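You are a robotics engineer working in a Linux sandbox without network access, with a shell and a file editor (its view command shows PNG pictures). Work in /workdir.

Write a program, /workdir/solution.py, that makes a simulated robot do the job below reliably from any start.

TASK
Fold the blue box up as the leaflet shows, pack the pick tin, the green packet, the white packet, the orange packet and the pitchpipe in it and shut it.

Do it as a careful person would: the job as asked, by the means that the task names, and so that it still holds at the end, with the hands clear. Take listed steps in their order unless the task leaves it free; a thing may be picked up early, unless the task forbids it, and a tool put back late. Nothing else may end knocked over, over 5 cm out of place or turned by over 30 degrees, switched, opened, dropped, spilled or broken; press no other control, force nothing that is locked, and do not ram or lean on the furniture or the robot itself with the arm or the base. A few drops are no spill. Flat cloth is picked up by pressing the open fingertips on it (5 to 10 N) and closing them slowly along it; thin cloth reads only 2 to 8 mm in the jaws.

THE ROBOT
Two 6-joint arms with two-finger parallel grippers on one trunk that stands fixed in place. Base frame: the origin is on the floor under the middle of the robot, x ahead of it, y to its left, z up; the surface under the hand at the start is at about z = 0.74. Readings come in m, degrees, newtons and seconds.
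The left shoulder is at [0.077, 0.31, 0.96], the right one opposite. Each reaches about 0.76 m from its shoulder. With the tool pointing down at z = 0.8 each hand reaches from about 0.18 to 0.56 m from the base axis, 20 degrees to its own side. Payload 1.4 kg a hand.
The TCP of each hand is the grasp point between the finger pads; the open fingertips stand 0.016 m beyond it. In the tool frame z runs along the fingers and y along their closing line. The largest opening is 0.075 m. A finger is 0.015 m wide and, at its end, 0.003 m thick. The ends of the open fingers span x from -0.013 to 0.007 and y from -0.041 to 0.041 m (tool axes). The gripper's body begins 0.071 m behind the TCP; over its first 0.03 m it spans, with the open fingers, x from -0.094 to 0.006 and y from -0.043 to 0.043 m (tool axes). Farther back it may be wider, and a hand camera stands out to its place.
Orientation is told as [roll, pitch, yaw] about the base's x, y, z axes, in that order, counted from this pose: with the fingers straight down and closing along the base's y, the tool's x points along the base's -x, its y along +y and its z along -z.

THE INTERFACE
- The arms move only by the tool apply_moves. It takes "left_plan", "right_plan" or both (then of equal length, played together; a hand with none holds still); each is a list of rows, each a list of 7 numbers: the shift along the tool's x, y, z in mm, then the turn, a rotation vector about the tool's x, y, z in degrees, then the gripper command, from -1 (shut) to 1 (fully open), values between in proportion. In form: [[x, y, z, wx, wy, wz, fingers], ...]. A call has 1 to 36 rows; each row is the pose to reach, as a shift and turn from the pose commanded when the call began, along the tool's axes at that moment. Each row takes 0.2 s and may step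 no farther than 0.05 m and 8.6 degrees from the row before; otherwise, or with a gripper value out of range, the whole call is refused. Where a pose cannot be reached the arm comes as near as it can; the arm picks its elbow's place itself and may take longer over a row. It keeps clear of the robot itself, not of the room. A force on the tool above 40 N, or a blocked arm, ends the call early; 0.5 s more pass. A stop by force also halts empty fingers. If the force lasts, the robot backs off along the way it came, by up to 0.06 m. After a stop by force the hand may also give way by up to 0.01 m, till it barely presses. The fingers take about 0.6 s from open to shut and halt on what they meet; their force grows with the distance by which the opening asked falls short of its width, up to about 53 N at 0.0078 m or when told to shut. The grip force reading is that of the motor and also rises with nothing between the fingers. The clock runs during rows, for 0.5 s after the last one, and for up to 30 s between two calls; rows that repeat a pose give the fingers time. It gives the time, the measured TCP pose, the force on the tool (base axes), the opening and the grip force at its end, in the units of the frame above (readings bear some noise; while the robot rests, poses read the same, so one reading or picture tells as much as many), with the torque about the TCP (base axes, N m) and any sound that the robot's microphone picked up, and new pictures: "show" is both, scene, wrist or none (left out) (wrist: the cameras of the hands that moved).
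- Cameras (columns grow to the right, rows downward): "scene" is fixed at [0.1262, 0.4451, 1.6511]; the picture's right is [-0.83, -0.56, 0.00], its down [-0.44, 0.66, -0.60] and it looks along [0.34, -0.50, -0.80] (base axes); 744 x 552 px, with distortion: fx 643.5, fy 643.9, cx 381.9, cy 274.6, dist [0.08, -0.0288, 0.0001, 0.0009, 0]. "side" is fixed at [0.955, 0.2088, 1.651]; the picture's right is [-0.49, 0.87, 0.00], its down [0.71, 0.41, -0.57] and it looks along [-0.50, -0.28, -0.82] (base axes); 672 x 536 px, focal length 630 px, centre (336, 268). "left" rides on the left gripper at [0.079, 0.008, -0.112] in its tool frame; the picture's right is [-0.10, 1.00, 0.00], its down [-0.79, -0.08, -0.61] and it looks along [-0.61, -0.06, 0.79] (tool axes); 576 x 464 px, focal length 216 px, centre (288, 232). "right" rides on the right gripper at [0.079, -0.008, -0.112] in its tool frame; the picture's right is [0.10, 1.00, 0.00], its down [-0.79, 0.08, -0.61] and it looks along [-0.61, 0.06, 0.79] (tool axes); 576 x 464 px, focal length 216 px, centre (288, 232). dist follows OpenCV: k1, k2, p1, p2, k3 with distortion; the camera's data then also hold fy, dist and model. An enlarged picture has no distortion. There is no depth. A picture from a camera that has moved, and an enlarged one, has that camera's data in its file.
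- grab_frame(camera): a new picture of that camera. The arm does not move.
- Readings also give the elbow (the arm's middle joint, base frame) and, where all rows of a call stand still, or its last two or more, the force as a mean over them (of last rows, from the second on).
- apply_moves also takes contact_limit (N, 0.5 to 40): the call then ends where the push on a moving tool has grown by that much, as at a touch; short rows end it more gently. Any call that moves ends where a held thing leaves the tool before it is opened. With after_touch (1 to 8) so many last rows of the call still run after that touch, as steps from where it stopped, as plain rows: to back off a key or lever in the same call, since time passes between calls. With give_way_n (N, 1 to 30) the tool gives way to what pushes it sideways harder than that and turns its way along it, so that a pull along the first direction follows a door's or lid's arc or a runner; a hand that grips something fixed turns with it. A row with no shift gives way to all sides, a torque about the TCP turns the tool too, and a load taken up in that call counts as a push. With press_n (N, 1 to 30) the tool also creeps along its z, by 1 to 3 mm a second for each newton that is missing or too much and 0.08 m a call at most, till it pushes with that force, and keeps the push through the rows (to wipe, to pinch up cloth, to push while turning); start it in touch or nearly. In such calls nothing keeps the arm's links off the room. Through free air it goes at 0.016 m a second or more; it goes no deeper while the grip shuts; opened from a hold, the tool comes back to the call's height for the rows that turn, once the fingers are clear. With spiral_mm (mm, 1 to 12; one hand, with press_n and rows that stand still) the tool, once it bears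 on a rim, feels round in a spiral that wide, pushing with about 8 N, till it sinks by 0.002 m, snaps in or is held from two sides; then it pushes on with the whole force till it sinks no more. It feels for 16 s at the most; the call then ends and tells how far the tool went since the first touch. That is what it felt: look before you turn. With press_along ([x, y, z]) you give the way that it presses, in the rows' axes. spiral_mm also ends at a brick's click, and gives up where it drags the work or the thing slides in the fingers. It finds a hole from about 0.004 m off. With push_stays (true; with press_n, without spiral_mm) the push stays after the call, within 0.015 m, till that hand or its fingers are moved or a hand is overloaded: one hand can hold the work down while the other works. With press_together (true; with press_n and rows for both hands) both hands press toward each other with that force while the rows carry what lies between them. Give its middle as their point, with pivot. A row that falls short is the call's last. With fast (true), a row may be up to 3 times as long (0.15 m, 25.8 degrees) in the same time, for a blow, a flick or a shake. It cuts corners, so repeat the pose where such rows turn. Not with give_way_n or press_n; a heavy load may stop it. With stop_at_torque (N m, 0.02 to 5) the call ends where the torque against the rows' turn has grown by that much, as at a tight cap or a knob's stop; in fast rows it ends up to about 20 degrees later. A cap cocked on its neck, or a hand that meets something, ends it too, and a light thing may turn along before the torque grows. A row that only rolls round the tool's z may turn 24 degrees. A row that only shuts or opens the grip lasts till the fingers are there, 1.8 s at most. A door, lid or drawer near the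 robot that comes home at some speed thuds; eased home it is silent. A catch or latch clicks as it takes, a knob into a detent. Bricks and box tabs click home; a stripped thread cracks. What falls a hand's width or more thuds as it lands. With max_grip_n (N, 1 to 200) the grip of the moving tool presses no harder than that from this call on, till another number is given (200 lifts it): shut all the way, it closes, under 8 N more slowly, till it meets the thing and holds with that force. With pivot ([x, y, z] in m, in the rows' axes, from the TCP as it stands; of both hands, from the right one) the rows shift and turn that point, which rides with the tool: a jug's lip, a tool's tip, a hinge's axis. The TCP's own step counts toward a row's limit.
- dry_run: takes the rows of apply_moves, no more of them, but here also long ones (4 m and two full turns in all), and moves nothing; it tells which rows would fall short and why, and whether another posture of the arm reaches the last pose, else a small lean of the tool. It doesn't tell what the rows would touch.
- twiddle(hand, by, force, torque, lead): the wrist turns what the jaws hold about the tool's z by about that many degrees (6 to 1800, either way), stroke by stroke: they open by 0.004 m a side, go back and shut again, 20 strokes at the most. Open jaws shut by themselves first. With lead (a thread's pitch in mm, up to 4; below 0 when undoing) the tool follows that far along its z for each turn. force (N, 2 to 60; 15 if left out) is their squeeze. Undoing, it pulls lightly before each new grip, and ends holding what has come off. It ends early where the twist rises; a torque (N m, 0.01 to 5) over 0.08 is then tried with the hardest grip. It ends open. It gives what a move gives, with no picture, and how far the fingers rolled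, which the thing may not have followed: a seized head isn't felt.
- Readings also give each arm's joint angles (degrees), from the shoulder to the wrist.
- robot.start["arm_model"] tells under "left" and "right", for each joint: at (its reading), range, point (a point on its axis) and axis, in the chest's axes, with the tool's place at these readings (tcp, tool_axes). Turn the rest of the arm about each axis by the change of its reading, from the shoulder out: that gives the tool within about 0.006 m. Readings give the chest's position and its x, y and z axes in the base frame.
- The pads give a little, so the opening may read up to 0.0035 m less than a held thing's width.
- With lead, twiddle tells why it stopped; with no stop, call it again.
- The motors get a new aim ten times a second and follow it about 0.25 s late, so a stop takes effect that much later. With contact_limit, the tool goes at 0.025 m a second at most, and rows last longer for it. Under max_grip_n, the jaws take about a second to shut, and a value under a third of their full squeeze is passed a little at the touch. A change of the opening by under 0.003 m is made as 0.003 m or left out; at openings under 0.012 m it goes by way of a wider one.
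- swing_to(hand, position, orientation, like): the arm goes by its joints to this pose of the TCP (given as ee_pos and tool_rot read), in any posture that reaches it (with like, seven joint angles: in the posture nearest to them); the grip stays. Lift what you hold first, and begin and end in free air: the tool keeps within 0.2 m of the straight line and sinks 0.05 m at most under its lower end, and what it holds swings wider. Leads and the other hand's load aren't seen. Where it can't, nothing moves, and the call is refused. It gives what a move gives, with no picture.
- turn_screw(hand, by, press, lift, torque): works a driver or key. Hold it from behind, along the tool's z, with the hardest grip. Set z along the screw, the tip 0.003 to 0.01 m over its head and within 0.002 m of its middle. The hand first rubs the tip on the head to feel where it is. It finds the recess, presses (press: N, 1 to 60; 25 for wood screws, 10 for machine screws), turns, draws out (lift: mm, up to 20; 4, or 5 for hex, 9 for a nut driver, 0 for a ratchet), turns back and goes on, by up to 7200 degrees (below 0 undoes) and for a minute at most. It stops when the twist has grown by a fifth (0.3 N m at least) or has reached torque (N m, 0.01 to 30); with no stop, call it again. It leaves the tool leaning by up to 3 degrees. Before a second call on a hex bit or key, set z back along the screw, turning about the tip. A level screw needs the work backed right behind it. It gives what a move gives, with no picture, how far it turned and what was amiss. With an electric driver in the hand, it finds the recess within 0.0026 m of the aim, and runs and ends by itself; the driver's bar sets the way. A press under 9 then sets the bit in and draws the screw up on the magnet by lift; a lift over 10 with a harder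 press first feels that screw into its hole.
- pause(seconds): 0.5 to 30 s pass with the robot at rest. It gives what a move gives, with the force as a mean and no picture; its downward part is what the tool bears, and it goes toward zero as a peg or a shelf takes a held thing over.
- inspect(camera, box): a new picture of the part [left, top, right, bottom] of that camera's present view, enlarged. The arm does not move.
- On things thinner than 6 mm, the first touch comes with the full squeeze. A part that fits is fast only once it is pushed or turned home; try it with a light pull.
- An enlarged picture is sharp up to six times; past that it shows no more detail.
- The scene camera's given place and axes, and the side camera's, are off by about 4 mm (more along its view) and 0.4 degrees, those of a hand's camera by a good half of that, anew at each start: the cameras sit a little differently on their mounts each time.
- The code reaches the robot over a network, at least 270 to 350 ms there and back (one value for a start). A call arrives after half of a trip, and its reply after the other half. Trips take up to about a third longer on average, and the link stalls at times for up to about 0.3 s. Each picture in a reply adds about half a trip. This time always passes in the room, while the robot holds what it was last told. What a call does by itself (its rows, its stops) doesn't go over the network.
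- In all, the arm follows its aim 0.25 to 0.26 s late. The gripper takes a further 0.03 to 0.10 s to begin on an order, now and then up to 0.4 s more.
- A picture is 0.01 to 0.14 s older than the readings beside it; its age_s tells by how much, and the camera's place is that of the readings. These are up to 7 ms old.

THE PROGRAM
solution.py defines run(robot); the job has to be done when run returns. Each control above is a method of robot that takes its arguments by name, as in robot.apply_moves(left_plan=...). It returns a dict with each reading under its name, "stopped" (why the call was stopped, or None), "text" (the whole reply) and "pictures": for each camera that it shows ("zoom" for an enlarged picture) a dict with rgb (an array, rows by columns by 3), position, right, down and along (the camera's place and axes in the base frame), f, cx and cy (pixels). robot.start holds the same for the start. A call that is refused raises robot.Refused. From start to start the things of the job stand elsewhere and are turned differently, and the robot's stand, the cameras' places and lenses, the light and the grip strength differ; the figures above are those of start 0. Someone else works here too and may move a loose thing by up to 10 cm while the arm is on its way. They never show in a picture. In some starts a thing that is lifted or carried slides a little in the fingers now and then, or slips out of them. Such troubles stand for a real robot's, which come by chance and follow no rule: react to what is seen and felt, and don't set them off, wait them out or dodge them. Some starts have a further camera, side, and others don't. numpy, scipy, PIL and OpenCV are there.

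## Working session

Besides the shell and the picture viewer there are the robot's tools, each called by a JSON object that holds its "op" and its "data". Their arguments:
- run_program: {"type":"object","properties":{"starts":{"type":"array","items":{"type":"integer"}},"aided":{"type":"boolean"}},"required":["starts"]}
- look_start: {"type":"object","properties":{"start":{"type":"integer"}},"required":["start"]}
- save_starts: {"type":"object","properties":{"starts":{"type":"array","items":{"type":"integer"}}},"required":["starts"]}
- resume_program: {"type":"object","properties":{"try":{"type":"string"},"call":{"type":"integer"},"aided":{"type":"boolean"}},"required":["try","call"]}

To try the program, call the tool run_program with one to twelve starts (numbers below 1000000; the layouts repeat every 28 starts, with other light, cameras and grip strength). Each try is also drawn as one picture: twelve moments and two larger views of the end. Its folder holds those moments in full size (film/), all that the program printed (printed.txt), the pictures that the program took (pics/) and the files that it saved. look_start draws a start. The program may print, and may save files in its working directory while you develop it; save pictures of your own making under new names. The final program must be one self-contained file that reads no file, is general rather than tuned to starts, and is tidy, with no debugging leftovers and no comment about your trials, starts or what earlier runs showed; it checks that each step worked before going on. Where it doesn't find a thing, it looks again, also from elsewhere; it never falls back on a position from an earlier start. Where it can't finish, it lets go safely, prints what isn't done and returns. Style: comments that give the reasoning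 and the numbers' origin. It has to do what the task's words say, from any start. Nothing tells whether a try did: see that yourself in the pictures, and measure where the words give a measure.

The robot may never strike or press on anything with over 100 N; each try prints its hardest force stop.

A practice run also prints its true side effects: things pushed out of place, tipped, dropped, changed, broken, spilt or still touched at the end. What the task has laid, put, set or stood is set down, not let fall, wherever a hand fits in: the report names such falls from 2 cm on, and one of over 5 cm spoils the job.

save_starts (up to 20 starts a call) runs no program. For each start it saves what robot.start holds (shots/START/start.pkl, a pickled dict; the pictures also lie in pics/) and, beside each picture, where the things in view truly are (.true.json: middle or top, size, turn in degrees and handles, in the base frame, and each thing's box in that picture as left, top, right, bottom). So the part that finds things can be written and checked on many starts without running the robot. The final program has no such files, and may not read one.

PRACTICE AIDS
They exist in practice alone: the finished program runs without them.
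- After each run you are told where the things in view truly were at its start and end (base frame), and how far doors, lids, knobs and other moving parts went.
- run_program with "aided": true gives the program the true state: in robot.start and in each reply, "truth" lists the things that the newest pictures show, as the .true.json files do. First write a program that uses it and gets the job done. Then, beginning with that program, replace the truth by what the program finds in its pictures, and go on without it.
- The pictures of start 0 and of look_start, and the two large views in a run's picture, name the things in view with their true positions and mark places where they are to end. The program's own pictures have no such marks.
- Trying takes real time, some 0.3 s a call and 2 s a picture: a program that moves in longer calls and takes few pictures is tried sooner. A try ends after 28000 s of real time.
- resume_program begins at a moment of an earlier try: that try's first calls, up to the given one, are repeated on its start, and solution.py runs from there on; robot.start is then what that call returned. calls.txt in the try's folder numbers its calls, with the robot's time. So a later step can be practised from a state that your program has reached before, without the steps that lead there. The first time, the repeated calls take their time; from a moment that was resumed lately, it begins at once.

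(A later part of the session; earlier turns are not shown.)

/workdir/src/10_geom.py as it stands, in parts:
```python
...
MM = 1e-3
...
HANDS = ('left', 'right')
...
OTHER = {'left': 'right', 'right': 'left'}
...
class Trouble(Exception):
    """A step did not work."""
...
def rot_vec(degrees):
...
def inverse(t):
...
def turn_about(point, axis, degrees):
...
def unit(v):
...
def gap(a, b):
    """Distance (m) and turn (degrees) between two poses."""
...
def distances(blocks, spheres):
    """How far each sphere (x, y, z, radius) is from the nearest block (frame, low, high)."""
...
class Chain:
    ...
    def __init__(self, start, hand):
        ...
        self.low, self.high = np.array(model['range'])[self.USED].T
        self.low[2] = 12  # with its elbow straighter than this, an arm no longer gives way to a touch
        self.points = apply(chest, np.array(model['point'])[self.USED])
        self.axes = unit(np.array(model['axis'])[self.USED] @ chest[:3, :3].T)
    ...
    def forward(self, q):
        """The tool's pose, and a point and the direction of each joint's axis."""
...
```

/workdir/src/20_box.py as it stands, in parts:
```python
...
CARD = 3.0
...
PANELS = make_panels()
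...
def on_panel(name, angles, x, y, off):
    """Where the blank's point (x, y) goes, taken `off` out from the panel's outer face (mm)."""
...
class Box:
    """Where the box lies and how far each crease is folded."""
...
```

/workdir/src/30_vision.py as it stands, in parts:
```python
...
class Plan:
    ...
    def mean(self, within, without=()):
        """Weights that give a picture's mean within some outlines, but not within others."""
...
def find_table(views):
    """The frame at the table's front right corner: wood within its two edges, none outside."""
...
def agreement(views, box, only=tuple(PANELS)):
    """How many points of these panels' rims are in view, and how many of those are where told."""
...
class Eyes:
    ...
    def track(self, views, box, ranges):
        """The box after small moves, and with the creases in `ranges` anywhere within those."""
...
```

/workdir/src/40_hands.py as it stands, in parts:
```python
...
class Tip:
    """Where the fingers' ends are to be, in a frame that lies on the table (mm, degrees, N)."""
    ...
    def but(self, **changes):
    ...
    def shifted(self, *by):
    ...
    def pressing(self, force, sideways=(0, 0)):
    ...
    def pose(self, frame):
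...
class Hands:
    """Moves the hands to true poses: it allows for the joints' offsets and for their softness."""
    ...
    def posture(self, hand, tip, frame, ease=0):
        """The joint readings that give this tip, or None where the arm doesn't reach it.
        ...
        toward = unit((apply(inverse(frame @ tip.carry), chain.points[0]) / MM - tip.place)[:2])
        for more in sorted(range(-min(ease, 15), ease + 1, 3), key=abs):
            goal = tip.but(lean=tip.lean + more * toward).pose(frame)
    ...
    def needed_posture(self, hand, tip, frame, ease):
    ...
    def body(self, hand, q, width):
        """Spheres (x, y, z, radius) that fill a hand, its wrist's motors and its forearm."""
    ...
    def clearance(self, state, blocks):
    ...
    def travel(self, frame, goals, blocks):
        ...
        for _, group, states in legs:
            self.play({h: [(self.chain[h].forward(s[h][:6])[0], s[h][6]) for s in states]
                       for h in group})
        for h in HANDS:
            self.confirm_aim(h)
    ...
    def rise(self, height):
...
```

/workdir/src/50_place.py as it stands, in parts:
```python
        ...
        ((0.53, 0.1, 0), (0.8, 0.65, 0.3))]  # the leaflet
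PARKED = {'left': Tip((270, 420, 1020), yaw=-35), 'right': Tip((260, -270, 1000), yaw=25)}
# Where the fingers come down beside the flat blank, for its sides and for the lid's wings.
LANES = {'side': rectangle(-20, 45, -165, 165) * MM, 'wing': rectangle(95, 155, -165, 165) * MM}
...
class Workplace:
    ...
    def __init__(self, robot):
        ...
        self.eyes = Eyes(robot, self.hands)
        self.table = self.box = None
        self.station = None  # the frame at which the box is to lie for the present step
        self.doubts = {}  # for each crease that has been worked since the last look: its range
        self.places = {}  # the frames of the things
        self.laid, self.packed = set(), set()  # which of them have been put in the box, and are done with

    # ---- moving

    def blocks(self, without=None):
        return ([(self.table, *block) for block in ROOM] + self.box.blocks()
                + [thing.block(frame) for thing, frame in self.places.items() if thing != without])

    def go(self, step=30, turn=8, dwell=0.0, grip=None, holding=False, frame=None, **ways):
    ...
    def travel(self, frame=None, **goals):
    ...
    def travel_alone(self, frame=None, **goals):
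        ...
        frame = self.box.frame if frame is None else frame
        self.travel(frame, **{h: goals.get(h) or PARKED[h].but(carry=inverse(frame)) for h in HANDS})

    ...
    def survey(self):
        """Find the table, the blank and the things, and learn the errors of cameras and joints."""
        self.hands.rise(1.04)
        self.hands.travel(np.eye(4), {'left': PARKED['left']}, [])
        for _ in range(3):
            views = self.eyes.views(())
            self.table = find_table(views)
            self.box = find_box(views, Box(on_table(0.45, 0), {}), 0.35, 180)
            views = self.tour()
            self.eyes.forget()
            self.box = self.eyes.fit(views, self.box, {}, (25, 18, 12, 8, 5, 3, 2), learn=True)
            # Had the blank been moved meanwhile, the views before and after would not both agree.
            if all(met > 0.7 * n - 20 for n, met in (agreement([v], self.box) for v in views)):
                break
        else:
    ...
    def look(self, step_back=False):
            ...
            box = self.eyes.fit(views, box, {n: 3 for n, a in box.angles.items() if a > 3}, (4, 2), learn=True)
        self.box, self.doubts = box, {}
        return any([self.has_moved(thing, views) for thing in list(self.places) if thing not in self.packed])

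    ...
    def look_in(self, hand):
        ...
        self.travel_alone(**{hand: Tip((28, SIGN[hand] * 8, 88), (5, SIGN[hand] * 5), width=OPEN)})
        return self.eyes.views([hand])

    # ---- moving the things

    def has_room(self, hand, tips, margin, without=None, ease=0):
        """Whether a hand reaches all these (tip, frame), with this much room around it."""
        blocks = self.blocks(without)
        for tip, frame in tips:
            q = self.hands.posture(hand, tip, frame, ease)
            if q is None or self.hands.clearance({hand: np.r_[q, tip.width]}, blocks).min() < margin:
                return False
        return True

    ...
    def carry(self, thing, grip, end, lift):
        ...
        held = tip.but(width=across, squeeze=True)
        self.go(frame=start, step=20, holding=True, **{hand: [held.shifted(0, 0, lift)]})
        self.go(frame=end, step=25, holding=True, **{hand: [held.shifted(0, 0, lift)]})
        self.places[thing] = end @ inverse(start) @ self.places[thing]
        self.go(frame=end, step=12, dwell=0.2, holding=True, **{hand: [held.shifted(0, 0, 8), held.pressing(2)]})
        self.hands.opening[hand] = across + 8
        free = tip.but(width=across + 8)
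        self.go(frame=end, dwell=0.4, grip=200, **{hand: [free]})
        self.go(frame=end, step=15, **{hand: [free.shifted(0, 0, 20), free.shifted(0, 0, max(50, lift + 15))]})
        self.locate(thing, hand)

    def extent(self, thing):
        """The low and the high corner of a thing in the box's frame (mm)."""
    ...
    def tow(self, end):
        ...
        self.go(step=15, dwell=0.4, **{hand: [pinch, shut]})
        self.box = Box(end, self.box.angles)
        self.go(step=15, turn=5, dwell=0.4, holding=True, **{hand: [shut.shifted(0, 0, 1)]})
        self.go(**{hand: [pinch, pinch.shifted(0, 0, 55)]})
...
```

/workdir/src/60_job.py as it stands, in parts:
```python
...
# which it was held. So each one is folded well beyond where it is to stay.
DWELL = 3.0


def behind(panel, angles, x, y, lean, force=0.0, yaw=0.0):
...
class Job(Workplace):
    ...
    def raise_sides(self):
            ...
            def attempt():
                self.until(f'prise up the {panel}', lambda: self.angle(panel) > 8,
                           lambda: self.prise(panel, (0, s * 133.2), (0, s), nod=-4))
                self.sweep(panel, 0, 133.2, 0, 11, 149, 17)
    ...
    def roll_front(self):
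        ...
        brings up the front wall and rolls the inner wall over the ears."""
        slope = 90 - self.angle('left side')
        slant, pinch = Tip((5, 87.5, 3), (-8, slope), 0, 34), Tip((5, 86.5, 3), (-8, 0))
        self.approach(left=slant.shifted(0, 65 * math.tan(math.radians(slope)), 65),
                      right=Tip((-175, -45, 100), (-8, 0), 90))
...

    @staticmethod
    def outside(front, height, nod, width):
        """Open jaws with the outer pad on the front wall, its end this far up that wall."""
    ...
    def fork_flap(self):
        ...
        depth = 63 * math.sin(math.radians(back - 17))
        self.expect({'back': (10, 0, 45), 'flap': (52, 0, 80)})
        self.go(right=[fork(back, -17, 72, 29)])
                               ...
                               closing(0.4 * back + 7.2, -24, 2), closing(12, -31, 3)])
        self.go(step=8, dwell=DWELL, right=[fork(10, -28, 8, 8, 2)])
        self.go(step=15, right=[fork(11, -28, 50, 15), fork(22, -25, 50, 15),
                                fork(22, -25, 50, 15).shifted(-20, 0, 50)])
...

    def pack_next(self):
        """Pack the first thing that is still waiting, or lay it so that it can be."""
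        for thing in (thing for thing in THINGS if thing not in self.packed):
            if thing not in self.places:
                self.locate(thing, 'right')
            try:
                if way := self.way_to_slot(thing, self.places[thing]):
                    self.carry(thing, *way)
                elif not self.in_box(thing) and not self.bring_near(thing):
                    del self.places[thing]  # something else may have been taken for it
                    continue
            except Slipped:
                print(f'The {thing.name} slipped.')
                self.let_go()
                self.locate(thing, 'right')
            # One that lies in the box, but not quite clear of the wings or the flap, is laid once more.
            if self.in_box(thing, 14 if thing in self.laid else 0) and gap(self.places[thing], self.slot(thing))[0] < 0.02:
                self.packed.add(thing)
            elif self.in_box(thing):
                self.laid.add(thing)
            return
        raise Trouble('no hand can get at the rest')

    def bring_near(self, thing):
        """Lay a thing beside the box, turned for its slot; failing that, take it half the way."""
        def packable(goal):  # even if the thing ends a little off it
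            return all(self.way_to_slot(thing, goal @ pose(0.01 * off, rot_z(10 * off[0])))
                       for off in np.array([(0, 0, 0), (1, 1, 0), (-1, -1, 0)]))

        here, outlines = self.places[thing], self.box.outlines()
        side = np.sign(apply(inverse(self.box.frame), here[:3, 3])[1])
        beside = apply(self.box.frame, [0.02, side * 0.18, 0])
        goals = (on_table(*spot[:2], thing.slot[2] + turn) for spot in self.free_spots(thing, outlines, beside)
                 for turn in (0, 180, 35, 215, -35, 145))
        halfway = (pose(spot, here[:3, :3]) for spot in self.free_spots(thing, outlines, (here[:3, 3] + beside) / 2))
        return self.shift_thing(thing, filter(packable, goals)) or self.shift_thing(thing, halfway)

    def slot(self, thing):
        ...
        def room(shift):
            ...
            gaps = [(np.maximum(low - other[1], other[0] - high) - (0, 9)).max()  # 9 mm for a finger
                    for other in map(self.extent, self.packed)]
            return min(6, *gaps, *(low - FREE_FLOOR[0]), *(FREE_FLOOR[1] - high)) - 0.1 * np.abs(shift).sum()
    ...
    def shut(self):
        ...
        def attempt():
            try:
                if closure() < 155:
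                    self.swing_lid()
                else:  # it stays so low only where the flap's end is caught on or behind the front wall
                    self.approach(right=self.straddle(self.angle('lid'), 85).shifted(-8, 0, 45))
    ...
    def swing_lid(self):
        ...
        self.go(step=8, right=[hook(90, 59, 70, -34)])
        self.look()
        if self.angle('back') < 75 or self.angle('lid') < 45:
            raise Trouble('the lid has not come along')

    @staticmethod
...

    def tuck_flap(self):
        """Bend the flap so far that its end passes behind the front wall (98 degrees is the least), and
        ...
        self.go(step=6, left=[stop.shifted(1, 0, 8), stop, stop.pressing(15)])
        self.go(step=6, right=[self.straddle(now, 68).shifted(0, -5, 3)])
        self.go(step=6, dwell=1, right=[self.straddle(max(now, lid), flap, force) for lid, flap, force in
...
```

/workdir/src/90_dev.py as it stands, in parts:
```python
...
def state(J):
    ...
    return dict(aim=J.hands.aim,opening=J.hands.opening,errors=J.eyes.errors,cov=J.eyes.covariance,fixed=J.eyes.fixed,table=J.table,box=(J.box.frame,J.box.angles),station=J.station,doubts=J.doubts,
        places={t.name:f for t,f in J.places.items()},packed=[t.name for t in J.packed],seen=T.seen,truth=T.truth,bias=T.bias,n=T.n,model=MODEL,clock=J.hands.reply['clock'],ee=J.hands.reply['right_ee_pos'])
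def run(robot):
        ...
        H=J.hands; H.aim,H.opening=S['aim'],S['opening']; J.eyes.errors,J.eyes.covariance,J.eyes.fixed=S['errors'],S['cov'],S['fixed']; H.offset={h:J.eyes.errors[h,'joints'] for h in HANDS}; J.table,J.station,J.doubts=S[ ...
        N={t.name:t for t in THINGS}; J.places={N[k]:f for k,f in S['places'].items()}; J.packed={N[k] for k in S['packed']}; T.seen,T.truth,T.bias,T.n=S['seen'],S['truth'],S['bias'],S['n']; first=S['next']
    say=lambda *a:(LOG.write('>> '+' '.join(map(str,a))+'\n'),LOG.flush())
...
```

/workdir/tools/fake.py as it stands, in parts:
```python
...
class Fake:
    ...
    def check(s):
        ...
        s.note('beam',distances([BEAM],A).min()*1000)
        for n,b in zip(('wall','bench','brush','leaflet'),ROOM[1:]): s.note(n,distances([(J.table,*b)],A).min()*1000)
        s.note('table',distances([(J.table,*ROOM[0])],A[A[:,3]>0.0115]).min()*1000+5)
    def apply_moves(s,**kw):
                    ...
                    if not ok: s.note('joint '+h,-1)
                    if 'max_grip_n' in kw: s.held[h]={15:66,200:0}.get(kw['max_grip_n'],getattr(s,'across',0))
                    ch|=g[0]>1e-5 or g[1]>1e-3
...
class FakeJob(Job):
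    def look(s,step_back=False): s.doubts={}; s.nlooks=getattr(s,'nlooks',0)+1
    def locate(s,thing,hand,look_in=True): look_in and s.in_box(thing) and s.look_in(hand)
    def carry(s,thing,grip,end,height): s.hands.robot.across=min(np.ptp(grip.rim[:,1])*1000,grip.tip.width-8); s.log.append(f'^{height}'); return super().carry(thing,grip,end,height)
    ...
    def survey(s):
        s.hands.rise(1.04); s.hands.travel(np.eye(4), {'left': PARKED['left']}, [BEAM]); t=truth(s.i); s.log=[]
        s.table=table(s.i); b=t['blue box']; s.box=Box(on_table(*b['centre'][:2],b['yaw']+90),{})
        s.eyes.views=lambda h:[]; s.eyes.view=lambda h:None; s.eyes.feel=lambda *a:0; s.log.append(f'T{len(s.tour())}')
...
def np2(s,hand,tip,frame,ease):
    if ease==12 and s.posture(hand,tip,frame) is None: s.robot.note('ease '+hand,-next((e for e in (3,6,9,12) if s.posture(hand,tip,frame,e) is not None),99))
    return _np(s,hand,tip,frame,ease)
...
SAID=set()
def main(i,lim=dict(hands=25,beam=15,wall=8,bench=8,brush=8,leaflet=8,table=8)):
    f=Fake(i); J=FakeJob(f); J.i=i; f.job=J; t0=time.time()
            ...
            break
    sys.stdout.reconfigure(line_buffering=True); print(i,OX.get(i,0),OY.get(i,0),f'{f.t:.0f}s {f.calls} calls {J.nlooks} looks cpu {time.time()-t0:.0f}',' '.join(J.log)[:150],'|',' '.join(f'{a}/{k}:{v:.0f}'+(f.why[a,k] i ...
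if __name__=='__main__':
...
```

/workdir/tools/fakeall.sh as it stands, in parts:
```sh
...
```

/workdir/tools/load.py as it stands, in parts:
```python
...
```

```bash
cd /workdir; rm -rf old/src_089; cp -r src old/src_089
python3 - <<'E'
import sys; sys.path.insert(0,'tools'); from sub import sub
sub('10_geom.py',[("        self.low[2] = 12  # with its elbow straighter than this, an arm no longer gives way to a touch\n",
"""        # The elbow is straight at 14 degrees, and near that the arm neither follows its rows nor gives
        # way to a touch. Keeping it bent by 20 more costs only 8 mm of reach.
        self.low[2] = 34
""")])
sub('40_hands.py',[("""            self.play({h: [(self.chain[h].forward(s[h][:6])[0], s[h][6]) for s in states]
                       for h in group})
""","""            states += states[-1:] * 2  # time to come to rest, as pictures follow
            self.play({h: [(self.chain[h].forward(s[h][:6])[0], s[h][6]) for s in states] for h in group})
"""),
("for more in sorted(range(-min(ease, 15), ease + 1, 3), key=abs):","for more in sorted(range(-min(ease, 16), ease + 1, 2), key=abs):")])
sub('50_place.py',[
("PARKED = {'left': Tip((270, 420, 1020), yaw=-35), 'right': Tip((260, -270, 1000), yaw=25)}\n",""),
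("""        self.table = self.box = None
""","""        self.table = self.box = None
        # Out to the left, an arm is out of the fixed cameras' way wherever they hang.
        self.parked = {'left': Tip((140, 520, 1020), yaw=20), 'right': Tip((260, -270, 1000), yaw=25)}
"""),
("""        self.laid, self.packed = set(), set()  # which of them have been put in the box, and are done with
""","""        self.laid, self.packed = set(), set()  # which of them have been put in the box, and are done with

    def move_box(self, box):
        \"\"\"Note where the box is, and with it what has been put in.\"\"\"
        for thing in self.laid & self.places.keys():
            self.places[thing] = box.frame @ inverse(self.box.frame) @ self.places[thing]
        self.box = box
"""),
("goals.get(h) or PARKED[h].but(carry=inverse(frame))","goals.get(h) or self.parked[h].but(carry=inverse(frame))"),
("""        self.hands.rise(1.04)
        self.hands.travel(np.eye(4), {'left': PARKED['left']}, [])
        for _ in range(3):
            views = self.eyes.views(())
""","""        for hands in ((), ['right'], HANDS):
            self.hands.rise(1.04)
            self.hands.travel(np.eye(4), self.parked, [])
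            views = self.eyes.views(hands)
"""),
("""        self.table = find_table(views)
        for thing in THINGS:
""","""        self.table = find_table(views)
        # The right hand parks as near to the wall as it may, which leaves the left one most room.
        self.parked['right'] = self.parked['right'].shifted(0, min(0, self.table[1, 3] / MM + 435), 0)
        for thing in THINGS:
"""),
("        self.box, self.doubts = box, {}\n","        self.move_box(box)\n        self.doubts = {}\n"),
("""        return self.eyes.views([hand])

""","""        for _ in range(3):
            views = self.eyes.views([hand])
            box = self.eyes.track(views, self.box, {})
            in_view, met = agreement(views[-1:], box)
            if met > 0.4 * in_view:  # else the hand was not quite where it was read
                self.move_box(box)
                break
        return views

"""),
("""        \"\"\"Whether a hand reaches all these (tip, frame), with this much room around it.\"\"\"
        blocks = self.blocks(without)
        for tip, frame in tips:
            q = self.hands.posture(hand, tip, frame, ease)
            if q is None or self.hands.clearance({hand: np.r_[q, tip.width]}, blocks).min() < margin:
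                return False
""","""        \"\"\"Whether a hand reaches all these (tip, frame) with this much room, while the other is parked.\"\"\"
        blocks, other = self.blocks(without), OTHER[hand]
        parked = {other: np.r_[self.hands.needed_posture(other, self.parked[other], np.eye(4), 0), 0]}
        for tip, frame in tips:
            q = self.hands.posture(hand, tip, frame, ease)
            if q is None or self.hands.clearance({hand: np.r_[q, tip.width], **parked}, blocks).min() < margin:
                return False
"""),
("""        self.go(frame=start, step=20, holding=True, **{hand: [held.shifted(0, 0, lift)]})
        self.go(frame=end, step=25, holding=True, **{hand: [held.shifted(0, 0, lift)]})
        self.places[thing] = end @ inverse(start) @ self.places[thing]
""","""        try:
            self.go(frame=start, step=20, holding=True, **{hand: [held.shifted(0, 0, lift)]})
            self.go(frame=end, step=25, holding=True, **{hand: [held.shifted(0, 0, lift)]})
        except Slipped:
            raise
        except Trouble as trouble:
            print(f'The {thing.name} is put back ({trouble}).')
            end = start
            self.go(frame=end, step=20, holding=True, **{hand: [held.shifted(0, 0, lift)]})
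        self.places[thing] = end @ inverse(start) @ self.places[thing]
"""),
("""        self.box = Box(end, self.box.angles)
        self.go(step=15, turn=5, dwell=0.4, holding=True,""","""        self.move_box(Box(end, self.box.angles))
        self.go(step=15, turn=5, dwell=0.4, holding=True,"""),
])
sub('60_job.py',[
(("    def pack_next(self):","    def bring_near(self, thing):"),'''    def pack_next(self):
        """Pack the first thing that is still waiting, or lay it so that it can be."""
        for thing in (thing for thing in THINGS if thing not in self.packed):
            if thing not in self.places:
                self.locate(thing, 'right')
            try:
                if way := self.way_to_slot(thing, self.places[thing]):
                    self.carry(thing, *way)
                elif self.in_slot(thing, 14):
                    self.locate(thing, 'right')  # the fingers don't fit around it, so it may have to do
                elif not self.bring_near(thing):
                    del self.places[thing]  # something else may have been taken for it
                    continue
            except Slipped:  # wherever it has fallen, it is taken up again and set down
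                print(f'The {thing.name} slipped.')
                self.laid.discard(thing)
                self.let_go()
                return self.locate(thing, 'right')
            # One that lies in the box, but not quite clear of the wings or the flap, is laid once more.
            if self.in_slot(thing, 14 if thing in self.laid else 0):
                self.packed.add(thing)
            self.laid = self.laid | {thing} if self.in_box(thing) else self.laid - {thing}
            return None
        for thing in self.packed:  # perhaps one of these only seems to be in the way
            self.locate(thing, 'right')
        self.packed = {thing for thing in self.packed if self.in_slot(thing, 14)}
        raise Trouble('no hand can get at the rest')

    def in_slot(self, thing, slack):
        return self.in_box(thing, slack) and gap(self.places[thing], self.slot(thing))[0] < 0.016

'''),
("""        halfway = (pose(spot, here[:3, :3]) for spot in self.free_spots(thing, outlines, (here[:3, 3] + beside) / 2))
""","""        halfway = (pose(spot, here[:3, :3]) for spot in self.free_spots(thing, outlines, (here[:3, 3] + beside) / 2)
                   if np.linalg.norm(spot - here[:3, 3]) > 0.03)
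"""),
("for other in map(self.extent, self.packed)]","for other in map(self.extent, self.packed - {thing})]"),
("""        slope = 90 - self.angle('left side')
        slant, pinch = Tip((5, 87.5, 3), (-8, slope), 0, 34), Tip((5, 86.5, 3), (-8, 0))
""","""        slope, tipped = 90 - self.angle('left side'), turn_about(PANELS['floor'].point, (0, 1, 0), 6)
        pinch = self.nodded('left', Tip((5, 86.5, 3)), self.box.frame @ tipped)
        if pinch is None:
            raise Trouble('the left hand does not reach the side')
        slant = pinch.but(lean=pinch.lean + (0, slope), width=34).shifted(0, 1, 0)
"""),
("        self.go(step=8, dwell=DWELL, right=[fork(10, -28, 8, 8, 2)])\n","        self.go(step=8, dwell=DWELL, right=[fork(10, -34, 8, 8, 2, 7)])\n"),
("self.expect({'back': (10, 0, 45), 'flap': (52, 0, 80)})","self.expect({'back': (10, 0, 45), 'flap': (60, 0, 85)})"),
("""        self.look()
        self.go(step=4, right=[self.straddle(lid, 106, 10)""","""        self.look()
        if self.angle('flap') < 70:
            raise Trouble('the finger has slid off the flap')
        self.go(step=4, right=[self.straddle(lid, 106, 10)"""),
("""                if closure() < 155:
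                    self.swing_lid()
""","""                if 40 < closure() < 155:
                    return self.lay_lid_back()
                if closure() < 155:
                    self.swing_lid()
"""),
])
E
grep -n "def shut" -A22 src/60_job.py
```

```text
412:    def shut(self):
413-        def closure():
414-            return self.angle('back') + self.angle('lid')
415-
416-        def attempt():
417-            try:
418-                if 40 < closure() < 155:
419-                    return self.lay_lid_back()
420-                if closure() < 155:
421-                    self.swing_lid()
422-                else:  # it stays so low only where the flap's end is caught on or behind the front wall
423-                    self.approach(right=self.straddle(self.angle('lid'), 85).shifted(-8, 0, 45))
424-                if closure() < 170:
425-                    self.tuck_flap()
426-                self.press_lid()
427-            finally:
428-                self.expect({'back': (88, 0, 95), 'flap': (88, 30, 115), 'lid': (92, 0, 95)})
429-
430-        self.until('shut the lid', lambda: closure() > 176 and self.angle('back') > 80, attempt)
431-
432-    def swing_lid(self):
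433-        """The right hand hooks a finger behind the flap and draws the lid over the box, while the left
434-        one holds the front wall down. The lid stays nearly in line with the back wall until that
```

```bash
cd /workdir; python3 - <<'E'
import sys; sys.path.insert(0,'tools'); from sub import sub
sub('60_job.py',[
(("    def shut(self):","    @staticmethod\n    def straddle"),'''    def shut(self):
        def closure():
            return self.angle('back') + self.angle('lid')

        def attempt():
            if 40 < closure() < 155:
                self.lay_lid_back()
            rest = np.clip(self.angle('flap'), 52, 68)
            if closure() < 155:
                self.swing_lid(rest)
            else:  # it stays so low only where the flap's end is caught on or behind the front wall
                self.approach(right=self.straddle(self.angle('lid'), 85).shifted(-8, 0, 45))
            try:
                if closure() < 170:
                    self.tuck_flap(rest)
                self.press_lid()
            finally:
                self.expect({'back': (88, 0, 95), 'flap': (88, 30, 115), 'lid': (92, 0, 95)})

        self.until('shut the lid', lambda: closure() > 176 and self.angle('back') > 80, attempt)

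    def lay_lid_back(self):
        """A lid that has got away stands half open, and from there it would come down before the back
        wall is up. So it is pressed flat again."""
        way = [Tip(on_panel('lid', {name: share * self.angle(name) for name in ('back', 'lid')}, 200, -20, -CARD),
                   (-25 - 20 * share, -10), 90, finger=-1) for share in (1, 0.8, 0.6, 0.4, 0.2, 0.03)]
        self.approach(left=ON_FRONT.shifted(0, 0, 30), right=way[0].shifted(-45, 0, 30))
        self.go(step=8, left=[ON_FRONT, ON_FRONT.pressing(12)])
        self.expect({'back': (8, 0, 60), 'lid': (5, 0, 60)})
        self.go(step=12, dwell=DWELL, right=[way[0].shifted(-12, 0, 0), *way])
        self.go(step=15, right=[way[-1].shifted(-10, 0, 40), way[-1].shifted(-30, 0, 100)])
        self.go(step=15, left=[ON_FRONT, ON_FRONT.shifted(0, 0, 30)])
        self.look()

    def swing_lid(self, rest):
        """The right hand hooks a finger behind the flap, which rests at this angle, and draws the lid over
        the box, while the left one holds the front wall down. The lid stays nearly in line with the back
        wall until that stands, so that the wings pass over the ears."""
        def hook(back, lid, bend, nod):
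            # At first the flap's end lies on the finger's flank, bent a little more so that its spring
            # makes it cling. Later the finger's end lies on the flap.
            angles = {'back': max(back, self.angle('back')), 'lid': lid, 'flap': rest + bend}
            slope = max(sum(angles.values()), 90 - nod)
            end = on_panel('flap', angles, 289.9, -30, 0)
            return Tip(end + rot_vec((0, -slope, 0)) @ [-22, 0, -4], (nod, -18), 90)

        way = [hook(*point) for point in (
            (0, 0, self.angle('flap') - rest, -24), (0, 0, 14, -24), (20, 4, 14, -24), (34, 9, 14, -24),
            (50, 18, 14, -24), (70, 25, 12, -24), (85, 30, 10, -26), (90, 42, 8, -30), (90, 52, 8, -32),
            (90, 58, 8, -34))]
        self.approach(left=ON_FRONT.shifted(0, 0, 30), right=way[0].shifted(6, 0, 50))
        self.go(step=8, left=[ON_FRONT, ON_FRONT.pressing(10)],
                right=[way[0].shifted(6, 0, 25), way[0].shifted(10, 0, 0)])
        self.expect({'back': (90, 0, 95), 'flap': (rest, 30, 90), 'lid': (55, 0, 95)})
        self.go(step=15, right=way[:-1])
        self.go(step=15, left=[ON_FRONT, ON_FRONT.shifted(-5, 12, 8), ON_FRONT.shifted(-10, 70, 25)])
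        self.go(step=8, right=way[-1:])
        self.look()
        if self.angle('back') < 75 or self.angle('lid') < 45:
            self.expect({'back': (50, 0, 95), 'lid': (30, 0, 95)})
            raise Trouble('the lid has not come along')

'''),
("    def tuck_flap(self):","    def tuck_flap(self, rest):"),
("self.straddle(now, 68).shifted(0, -5, 3)","self.straddle(now, rest + 8).shifted(0, -5, 3)"),
("DWELL = 3.0\n","DWELL = 3.0\nON_FRONT = Tip((-68, 55, 51), (-33, 40), -80)  # the left hand on the front wall, out of the lid's way\n"),
])
E
sed -i "s/s.hands.travel(np.eye(4), {'left': PARKED\['left'\]}, \[BEAM\])/s.hands.travel(np.eye(4), s.parked, [BEAM])/; s/s.table=table(s.i); b=/s.table=table(s.i); s.parked['right']=s.parked['right'].shifted(0,min(0,s.table[1,3]*1000+435),0); b=/; s/look_in and s.in_box(thing) and s.look_in(hand)/look_in and s.in_box(thing) and s.travel_alone(**{hand: Tip((28, SIGN[hand] * 8, 88), (5, SIGN[hand] * 5), width=OPEN)})/; s/for e in (3,6,9,12)/for e in (2,4,6,8,10,12)/" tools/fake.py
python3 - <<'E'
s=open('/workdir/src/90_dev.py').read()
s=s.replace("packed=[t.name for t in J.packed],","packed=[t.name for t in J.packed],parked=J.parked['right'].place,")
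s=s.replace("J.packed={N[k] for k in S['packed']};","J.packed={N[k] for k in S['packed']}; J.laid=set(J.packed); J.parked['right']=J.parked['right'].but(place=S.get('parked',(260,-270,1000)));")
open('/workdir/src/90_dev.py','w').write(s)
E
grep -n "def lock_front" -A16 src/60_job.py | grep -n "raise Trouble"; tools/fakeall.sh
```

```text
13:239-            raise Trouble('the inner wall has not come down')
  FAIL survey the left hand does not reach [0.1 0.5 1. ]
Traceback (most recent call last):
  File "/workdir/tools/fake.py", line 80, in <module>
    for i in eval(sys.argv[1]): main(i)
                                ~~~~^^^
  File "/workdir/tools/fake.py", line 78, in main
    sys.stdout.reconfigure(line_buffering=True); print(i,OX.get(i,0),OY.get(i,0),f'{f.t:.0f}s {f.calls} {time.time()-t0:.0f}',' '.join(J.log)[:150],'|',' '.join(f'{a}/{k}:{v:.0f}'+(f.why[a,k] if os.environ.get('WHY') else '') for (a,k),v in f.m.items() if v<lim.get(k,-3)))
                                                                                                               ^^^^^^^^
AttributeError: 'FakeJob' object has no attribute 'nlooks'. Did you mean: 'blocks'?
  FAIL survey the left hand does not reach [0.1 0.5 1. ]
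Traceback (most recent call last):
  File "/workdir/tools/fake.py", line 80, in <module>
    for i in eval(sys.argv[1]): main(i)
                                ~~~~^^^
  File "/workdir/tools/fake.py", line 78, in main
    sys.stdout.reconfigure(line_buffering=True); print(i,OX.get(i,0),OY.get(i,0),f'{f.t:.0f}s {f.calls} {time.time()-t0:.0f}',' '.join(J.log)[:150],'|',' '.join(f'{a}/{k}:{v:.0f}'+(f.why[a,k] if os.environ.get('WHY') else '') for (a,k),v in f.m.items() if v<lim.get(k,-3)))
                                                                                                               ^^^^^^^^
AttributeError: 'FakeJob' object has no attribute 'nlooks'. Did you mean: 'blocks'?
```

```bash
cd /workdir; cat > /tmp/t9.py <<'E'
exec(open('/workdir/tools/dumps.py').read())
import glob
class R: pass
grid=np.array([(x,y,.75) for x in np.arange(.28,.66,.04) for y in np.arange(-.3,.21,.04)])
cams=[np.array(pickle.load(open(f,'rb'))['pictures']['scene']['position']) for f in glob.glob('/workdir/shots/*/start.pkl')]+[np.array([.16,.51,1.44])]
r=R(); r.start=pickle.load(open('/workdir/shots/0/start.pkl','rb')); H=Hands(r)
for x,y,z,yaw in [(270,420,1020,-35),(140,520,1020,20),(140,520,1000,20),(140,540,990,40),(100,540,990,50),(60,540,990,60),(160,540,990,30),(120,560,990,45)]:
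    q=H.posture('left',Tip((x,y,z),yaw=yaw),np.eye(4),0)
    if q is None: print((x,y,z,yaw),None,H.posture('left',Tip((x,y,z),yaw=yaw),np.eye(4),45)); continue
    b=H.body('left',q,0); p=H.chain['left'].forward(q)[1]; b=np.vstack([b,[(*(p[1]+k/5*(p[2]-p[1])),.04) for k in range(6)]]); o=[]
    for cam in cams:
        d=unit(grid-cam); dist=np.linalg.norm(np.cross(d[:,None],(b[:,:3]-cam)[None]),axis=-1); o.append(int(100*(dist<b[:,3]+.005).any(1).mean()))
    print((x,y,z,yaw),np.round(q),sorted(o)[-6:],np.round(b[:,:3].min(0),2),np.round(b[:,:3].max(0),2))
print(H.posture('right',Tip((260,-270,1000),yaw=25),np.eye(4),0),H.posture('right',Tip((260,-370,1000),yaw=25),np.eye(4),0))
E
python3 /tmp/t9.py; python3 - <<'E'
import cv2,numpy as np
ims=[cv2.resize(cv2.imread(f'/workdir/shots/{n}/pics/000_{c}.png'),(420,330)) for n,c in((100,'side'),(101,'side'),(109,'side'),(103,'side'),(104,'side'),(104,'scene'))]
cv2.imwrite('/workdir/v/a.png',np.vstack([np.hstack(ims[:3]),np.hstack(ims[3:])]))
E
```

```text
(270, 420, 1020, -35) None [-20.6  -4.5  96.3  84.2  90.6 -55.7]
(140, 520, 1020, 20) None [-62.3  -4.3  96.   84.4  90.5 -42.4]
(140, 520, 1000, 20) [-63.  -1.  98.  83.  90. -43.] [0, 0, 8, 14, 14, 33] [0.1 0.3 1. ] [0.2 0.6 1.2]
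(140, 540, 990, 40) [-67.   4.  95.  81.  90. -27.] [0, 0, 0, 6, 10, 31] [0.1 0.3 1. ] [0.2 0.6 1.2]
(100, 540, 990, 50) [-76.   2.  97.  81.  90. -26.] [0, 0, 0, 0, 3, 10] [0.1 0.3 1. ] [0.2 0.6 1.2]
(60, 540, 990, 60) [-85.   2.  97.  81.  90. -25.] [0, 0, 0, 0, 0, 9] [0.  0.3 1. ] [0.1 0.7 1.2]
(160, 540, 990, 30) [-62.   5.  93.  81.  90. -32.] [0, 0, 2, 8, 16, 43] [0.1 0.3 1. ] [0.2 0.6 1.2]
(120, 560, 990, 45) [-73.   7.  91.  81.  90. -28.] [0, 0, 0, 1, 6, 20] [0.1 0.3 1. ] [0.2 0.7 1.2]
[ 11.5  -5.5 102.   83.5  90.  -13.5] [-12.1  -5.4 101.9  83.5  90.  -37.1]
```

View /workdir/v/a.png

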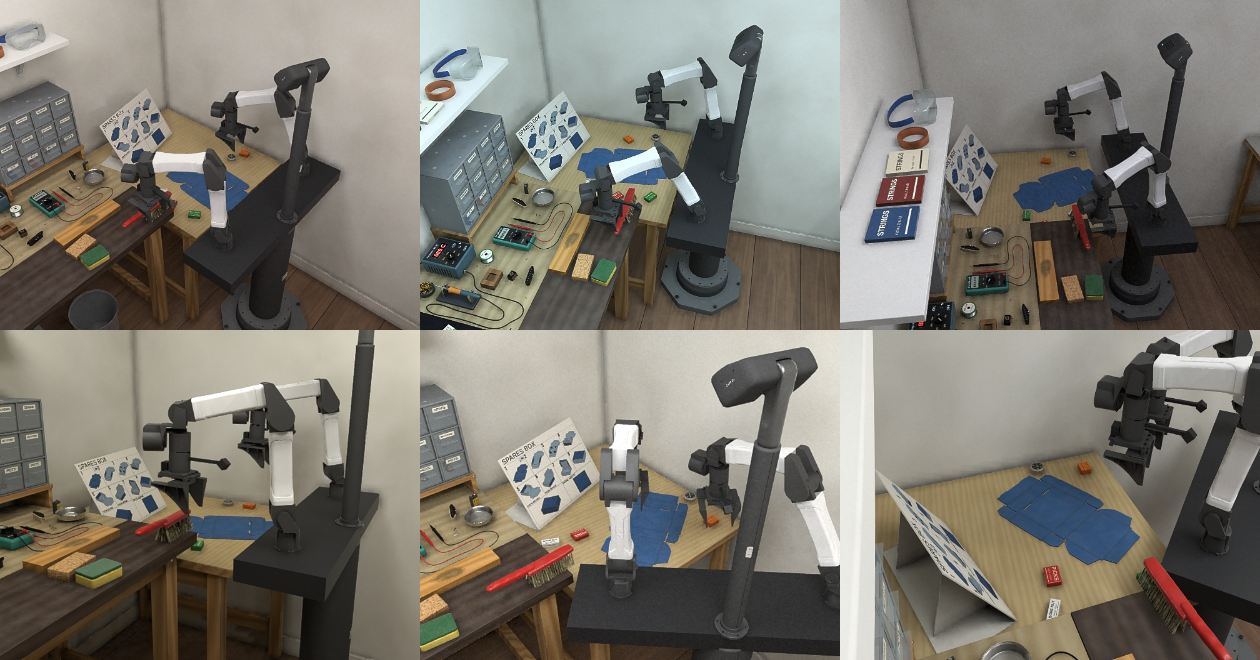

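```bash
cd /workdir; sed -i "s/Tip((140, 520, 1020), yaw=20)/Tip((100, 540, 995), yaw=50)/" src/50_place.py; sed -i "s/{J.nlooks} looks //" tools/fake.py; tools/fakeall.sh | grep -v "inner wall has not"
```

```text
Could not lock the front wall (the left hand does not reach the side); looking again.
  FAIL build_front could not lock the front wall
0 0 0 258s 87 2 T12 | tour*/hands:22 prise/ease right:-4 turn_ear/hands:19 turn_ear/beam:9
  FAIL build_front could not lock the front wall
1 -0.05 -0.05 284s 98 2 T8 ^15 wh:85 | reach_for_box*/hands:20 bear/hands:9 bear/beam:5 bear/ease left:-4 drag/hands:22 drag/beam:3 prise*/hands:24 turn_ear/hands:21
  FAIL build_front could not lock the front wall
2 0.05 -0.05 341s 123 4 T8 ^15 pi:134 ^15 gr:45 ^15 wh:40 | survey/ease left:-4 carry*/brush:8 carry/brush:-3 turn_ear/hands:21
  FAIL build_front could not lock the front wall
3 0.05 0 283s 101 2 T12 ^15 wh:60 | drag/hands:17 prise/ease right:-4 turn_ear/hands:23
  FAIL build_front could not lock the front wall
4 0 0 268s 92 2 T12 | tour*/hands:16 drag/hands:24 prise/ease right:-4 turn_ear/hands:23
  FAIL build_front could not lock the front wall
5 0 0 269s 93 2 T12 | tour*/hands:23 prise/ease right:-4 turn_ear/hands:23
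  FAIL build_front could not lock the front wall
6 0 0 307s 111 2 T12 ^15 gr:60 ^15 wh:60 | carry/brush:8 prise/ease right:-4 turn_ear/hands:23
  FAIL build_front could not lock the front wall
7 0 -0.1 349s 125 5 T12 ^15 pi:80 ^26 gr:200 ^15 wh:72 | carry*/brush:5 carry/brush:5 turn_ear/hands:19 turn_ear/ease left:-6
  FAIL build_front could not lock the front wall
8 0 -0.1 317s 114 4 T12 ^15 pi:126 ^15 gr:72 | survey/ease left:-4 turn_ear/hands:19 turn_ear/ease left:-6
  FAIL build_front could not lock the front wall
9 -0.05 -0.05 282s 100 2 T12 ^15 wh:45 | turn_ear/hands:21
  FAIL build_front could not lock the front wall
10 0 0 261s 86 2 T12 | turn_ear/hands:20 turn_ear/beam:10
  FAIL build_front could not lock the front wall
11 0 -0.05 288s 102 2 T12 ^15 pi:45 | turn_ear/hands:21
  FAIL build_front could not lock the front wall
13 0 -0.1 290s 103 3 T10 ^15 gr:20 | bear/beam:3 survey/ease left:-4 drag/beam:8 turn_ear/hands:19 turn_ear/ease left:-6
Could not lock the front wall (the left hand does not reach the side); looking again.
  FAIL build_front could not lock the front wall
14 -0.05 -0.05 287s 100 2 T12 ^15 wh:100 | tour*/hands:19 bear/beam:12 turn_ear/hands:21
  FAIL build_front could not lock the front wall
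15 0 -0.05 285s 101 2 T12 ^15 wh:60 | tour*/hands:23 bear/beam:6 drag/beam:9 turn_ear/hands:21
  FAIL build_front could not lock the front wall
16 0 0 268s 92 2 T12 | tour*/hands:15 bear/beam:4 drag/beam:10 prise/ease right:-4 turn_ear/hands:23
  FAIL build_front could not lock the front wall
17 -0.05 0 259s 86 2 T12 | turn_ear/hands:16 turn_ear/beam:11
  FAIL build_front could not lock the front wall
18 0 0 321s 114 3 T12 ^15 wh:45 ^15 or:60 | reach_for_box*/hands:23 bear/hands:23 carry/beam:4 drag/hands:8 prise*/hands:21 prise/ease right:-4 turn_ear/hands:23
  FAIL build_front could not lock the front wall
19 0 0 268s 92 2 T12 | tour*/hands:18 bear/beam:4 drag/beam:11 prise/ease right:-4 turn_ear/hands:23
  FAIL build_front could not lock the front wall
21 0 0 299s 103 2 T10 ^15 gr:152 | prise/ease right:-4 turn_ear/hands:23
  FAIL build_front could not lock the front wall
22 0 0 273s 93 2 T12 | prise/ease right:-4 turn_ear/hands:23
  FAIL build_front could not lock the front wall
23 0.05 0 267s 92 2 T12 | tour*/hands:21 reach_for_box*/hands:24 bear/hands:24 drag/hands:22 prise/ease right:-4 turn_ear/hands:23
  FAIL build_front could not lock the front wall
24 0 0 294s 102 2 T12 ^15 or:63 | tour*/hands:11 bear/beam:11 prise/ease right:-4 turn_ear/hands:23
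  FAIL build_front could not lock the front wall
25 0 -0.05 286s 101 3 T12 ^15 gr:28 | reach_for_box*/hands:22 bear/hands:22 drag/hands:19 prise*/hands:13 turn_ear/hands:21
  FAIL build_front could not lock the front wall
26 0.05 -0.05 286s 102 2 T12 ^15 gr:57 | bear/beam:4 carry/brush:6 drag/beam:9 turn_ear/hands:21
  FAIL build_front could not lock the front wall
27 -0.05 -0.1 267s 90 2 T12 | bear/beam:4 drag/ease right:-4 drag/beam:4 turn_ear/hands:18 turn_ear/ease left:-6
```

```bash
cd /workdir; python3 - <<'E'
import sys; sys.path.insert(0,'tools'); from sub import sub
sub('60_job.py',[
(("        slope, tipped = 90","        slant = pinch.but("),"""        slope, tipped = 90 - self.angle('left side'), turn_about(PANELS['floor'].point, (0, 1, 0), 7)
        for nod in range(-8, -24, -3):  # so far that the hand still reaches when it tips the box
            pinch = Tip((5, 86.5, 3), (nod, 0))
            if self.hands.posture('left', pinch.but(carry=tipped), self.box.frame) is not None:
                break
"""),
("slant = pinch.but(lean=pinch.lean + (0, slope), width=34)","slant = pinch.but(lean=(nod, slope), width=34)"),
("(0, s * 133.2), (0, s), nod=-4))","(0, s * 133.2), (0, s), nod=-6 - 2 * s))"),
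])
s=open('tools/fake.py').read()
s=s.replace("s.note(n,distances([(J.table,*b)],A).min()*1000)","d=distances([(J.table,*b)],A); s.note(n,d.min()*1000,NAMES[d.argmin()%len(l)]+'lr'[d.argmin()//len(l)]+str(s.calls)+str(np.int32(s.T['left'][:3,3]*1000)))")
s=s.replace("if 'max_grip_n' in kw: s.held[h]={15:66,200:0}.get(kw['max_grip_n'],getattr(s,'across',0))","if 'max_grip_n' in kw: s.held[h]={15:66,200:0,12:9,24:9}.get(kw['max_grip_n'],getattr(s,'across',0))")
open('tools/fake.py','w').write(s)
E
sed -i 's/lim=dict(hands=25,beam=15,wall=8,bench=8,brush=8,leaflet=8,table=8)/lim=dict(hands=12,beam=3,wall=6,bench=6,brush=6,leaflet=6,table=6)/' tools/fake.py; WHY=1 tools/fakeall.sh
```

```text
Could not fold the flap (there is no free way for the hands); looking again.
  FAIL fold_flap could not fold the flap
0 0 0 332s 111 5 T12 | 
1 -0.05 -0.05 607s 207 6 T8 ^15 wh:85 ^26 pi:141 ^57 ^57 ^57 ^57 ^57 | bear/hands:9m5b-neck[[-94,109,10],[-94,-107,17]] bear/ease left:-4 swing_lid/hands:10palm-fin[[-74,64,60],[-57,-34,139]] tuck_flap/hands:8cam-fin[[82,-11,21],[-62,-20,69]]
  FAIL fold_flap could not fold the flap
2 0.05 -0.05 415s 147 8 T8 ^15 pi:134 ^15 gr:45 ^15 wh:40 | survey/ease left:-4 carry/brush:-3m5ar18[  99  539 1009]
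  FAIL fold_flap could not fold the flap
3 0.05 0 358s 125 6 T12 ^15 wh:60 | 
  FAIL fold_flap could not fold the flap
4 0 0 343s 116 6 T12 | 
  FAIL fold_flap could not fold the flap
5 0 0 343s 117 6 T12 | 
  FAIL fold_flap could not fold the flap
6 0 0 381s 135 6 T12 ^15 gr:60 ^15 wh:60 | 
7 0 -0.1 697s 246 15 T12 ^15 pi:80 ^26 gr:200 ^15 wh:72 ^57 ^57 ^15 wh:100 ^57 ^15 or:161 ^57 ^57 | carry*/brush:5finl32[508 158 929] carry/brush:3finr183[  99  539 1009] sweep/brush:-0m4l148[542 -15 754] turn_ear/ease left:-6 fork_flap*/hands:10m4-fa2[[-29,20,130],[208,-37,165]] swing_lid/hands:10palm-fin[[-74,64,60],[-57,-34,139]] tuck_flap/hands:8cam-fin[[82,-11,21],[-62,-20,69]]
8 0 -0.1 677s 242 13 T12 ^15 pi:126 ^15 gr:72 ^15 pi:100 ^57 ^15 gr:209 ^57 ^15 wh:85 ^57 ^57 ^57 | survey/ease left:-4 sweep/brush:-0m4l137[542 -15 754] turn_ear/ease left:-6 fork_flap*/hands:11m4-fa2[[-29,20,130],[208,-37,165]] swing_lid/hands:10palm-fin[[-74,64,60],[-57,-34,139]] tuck_flap/hands:8cam-fin[[82,-11,21],[-62,-20,69]]
9 -0.05 -0.05 593s 208 7 T12 ^15 wh:45 ^57 ^57 ^57 ^15 or:146 ^57 ^57 | swing_lid/hands:10palm-fin[[-74,64,60],[-57,-34,139]] tuck_flap/hands:8cam-fin[[82,-11,21],[-62,-20,69]]
  FAIL fold_flap could not fold the flap
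10 0 0 336s 111 5 T12 | 
  FAIL fold_flap could not fold the flap
11 0 -0.05 363s 126 6 T12 ^15 pi:45 | 
13 0 -0.1 627s 215 10 T10 ^15 gr:20 ^57 ^15 gr:57 ^57 ^57 ^57 ^57 | survey/ease left:-4 carry/brush:2finr151[  99  539 1009] sweep/brush:-0m4l126[542 -15 754] turn_ear/ease left:-6 fork_flap*/hands:11m4-fa2[[-29,20,130],[208,-37,165]] swing_lid/hands:10palm-fin[[-74,64,60],[-57,-34,139]] tuck_flap/hands:8cam-fin[[82,-11,21],[-62,-20,69]]
14 -0.05 -0.05 598s 208 6 T12 ^15 wh:100 ^57 ^15 gr:82 ^57 ^57 ^57 ^57 | carry/brush:6caml143[361 136 786] swing_lid/hands:10palm-fin[[-74,64,60],[-57,-34,139]] tuck_flap/hands:8cam-fin[[82,-11,21],[-62,-20,69]]
Could not fold the flap (there is no free way for the hands); looking again.
  FAIL fold_flap could not fold the flap
15 0 -0.05 360s 125 6 T12 ^15 wh:60 | 
16 0 0 608s 211 7 T12 ^15 pi:45 ^15 pi:128 ^57 ^57 ^57 ^57 ^57 | swing_lid/hands:10palm-fin[[-74,64,60],[-57,-34,139]] tuck_flap/hands:8cam-fin[[82,-11,22],[-62,-20,69]]
17 -0.05 0 573s 194 5 T12 ^15 pi:113 ^57 ^57 ^57 ^57 ^57 | swing_lid/hands:10palm-fin[[-74,64,60],[-57,-34,139]] tuck_flap/hands:8cam-fin[[82,-11,22],[-62,-20,69]]
  FAIL fold_flap could not fold the flap
18 0 0 396s 138 7 T12 ^15 wh:45 ^15 or:60 | drag/hands:8m5b-m5a[[-79,130,12],[-117,-75,15]]
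  FAIL fold_flap could not fold the flap
19 0 0 342s 116 5 T12 | 
  FAIL fold_flap could not fold the flap
21 0 0 373s 127 6 T10 ^15 gr:152 | 
  FAIL fold_flap could not fold the flap
22 0 0 347s 117 5 T12 | 
  FAIL fold_flap could not fold the flap
23 0.05 0 341s 116 5 T12 | 
  FAIL fold_flap could not fold the flap
24 0 0 368s 126 6 T12 ^15 or:63 | tour*/hands:11m5b-m5a[[-117,136,89],[-145,-90,89]]
  FAIL fold_flap could not fold the flap
25 0 -0.05 361s 125 6 T12 ^15 gr:28 | 
  FAIL fold_flap could not fold the flap
26 0.05 -0.05 360s 126 6 T12 ^15 gr:57 | 
27 -0.05 -0.1 608s 206 8 T12 ^57 ^15 gr:144 ^57 ^57 wh:80 ^57 ^57 ^57 | drag/ease right:-4 turn_ear/ease left:-6 swing_lid/hands:10palm-fin[[-74,64,60],[-57,-34,139]] tuck_flap/hands:8cam-fin[[82,-11,21],[-62,-20,69]]
```

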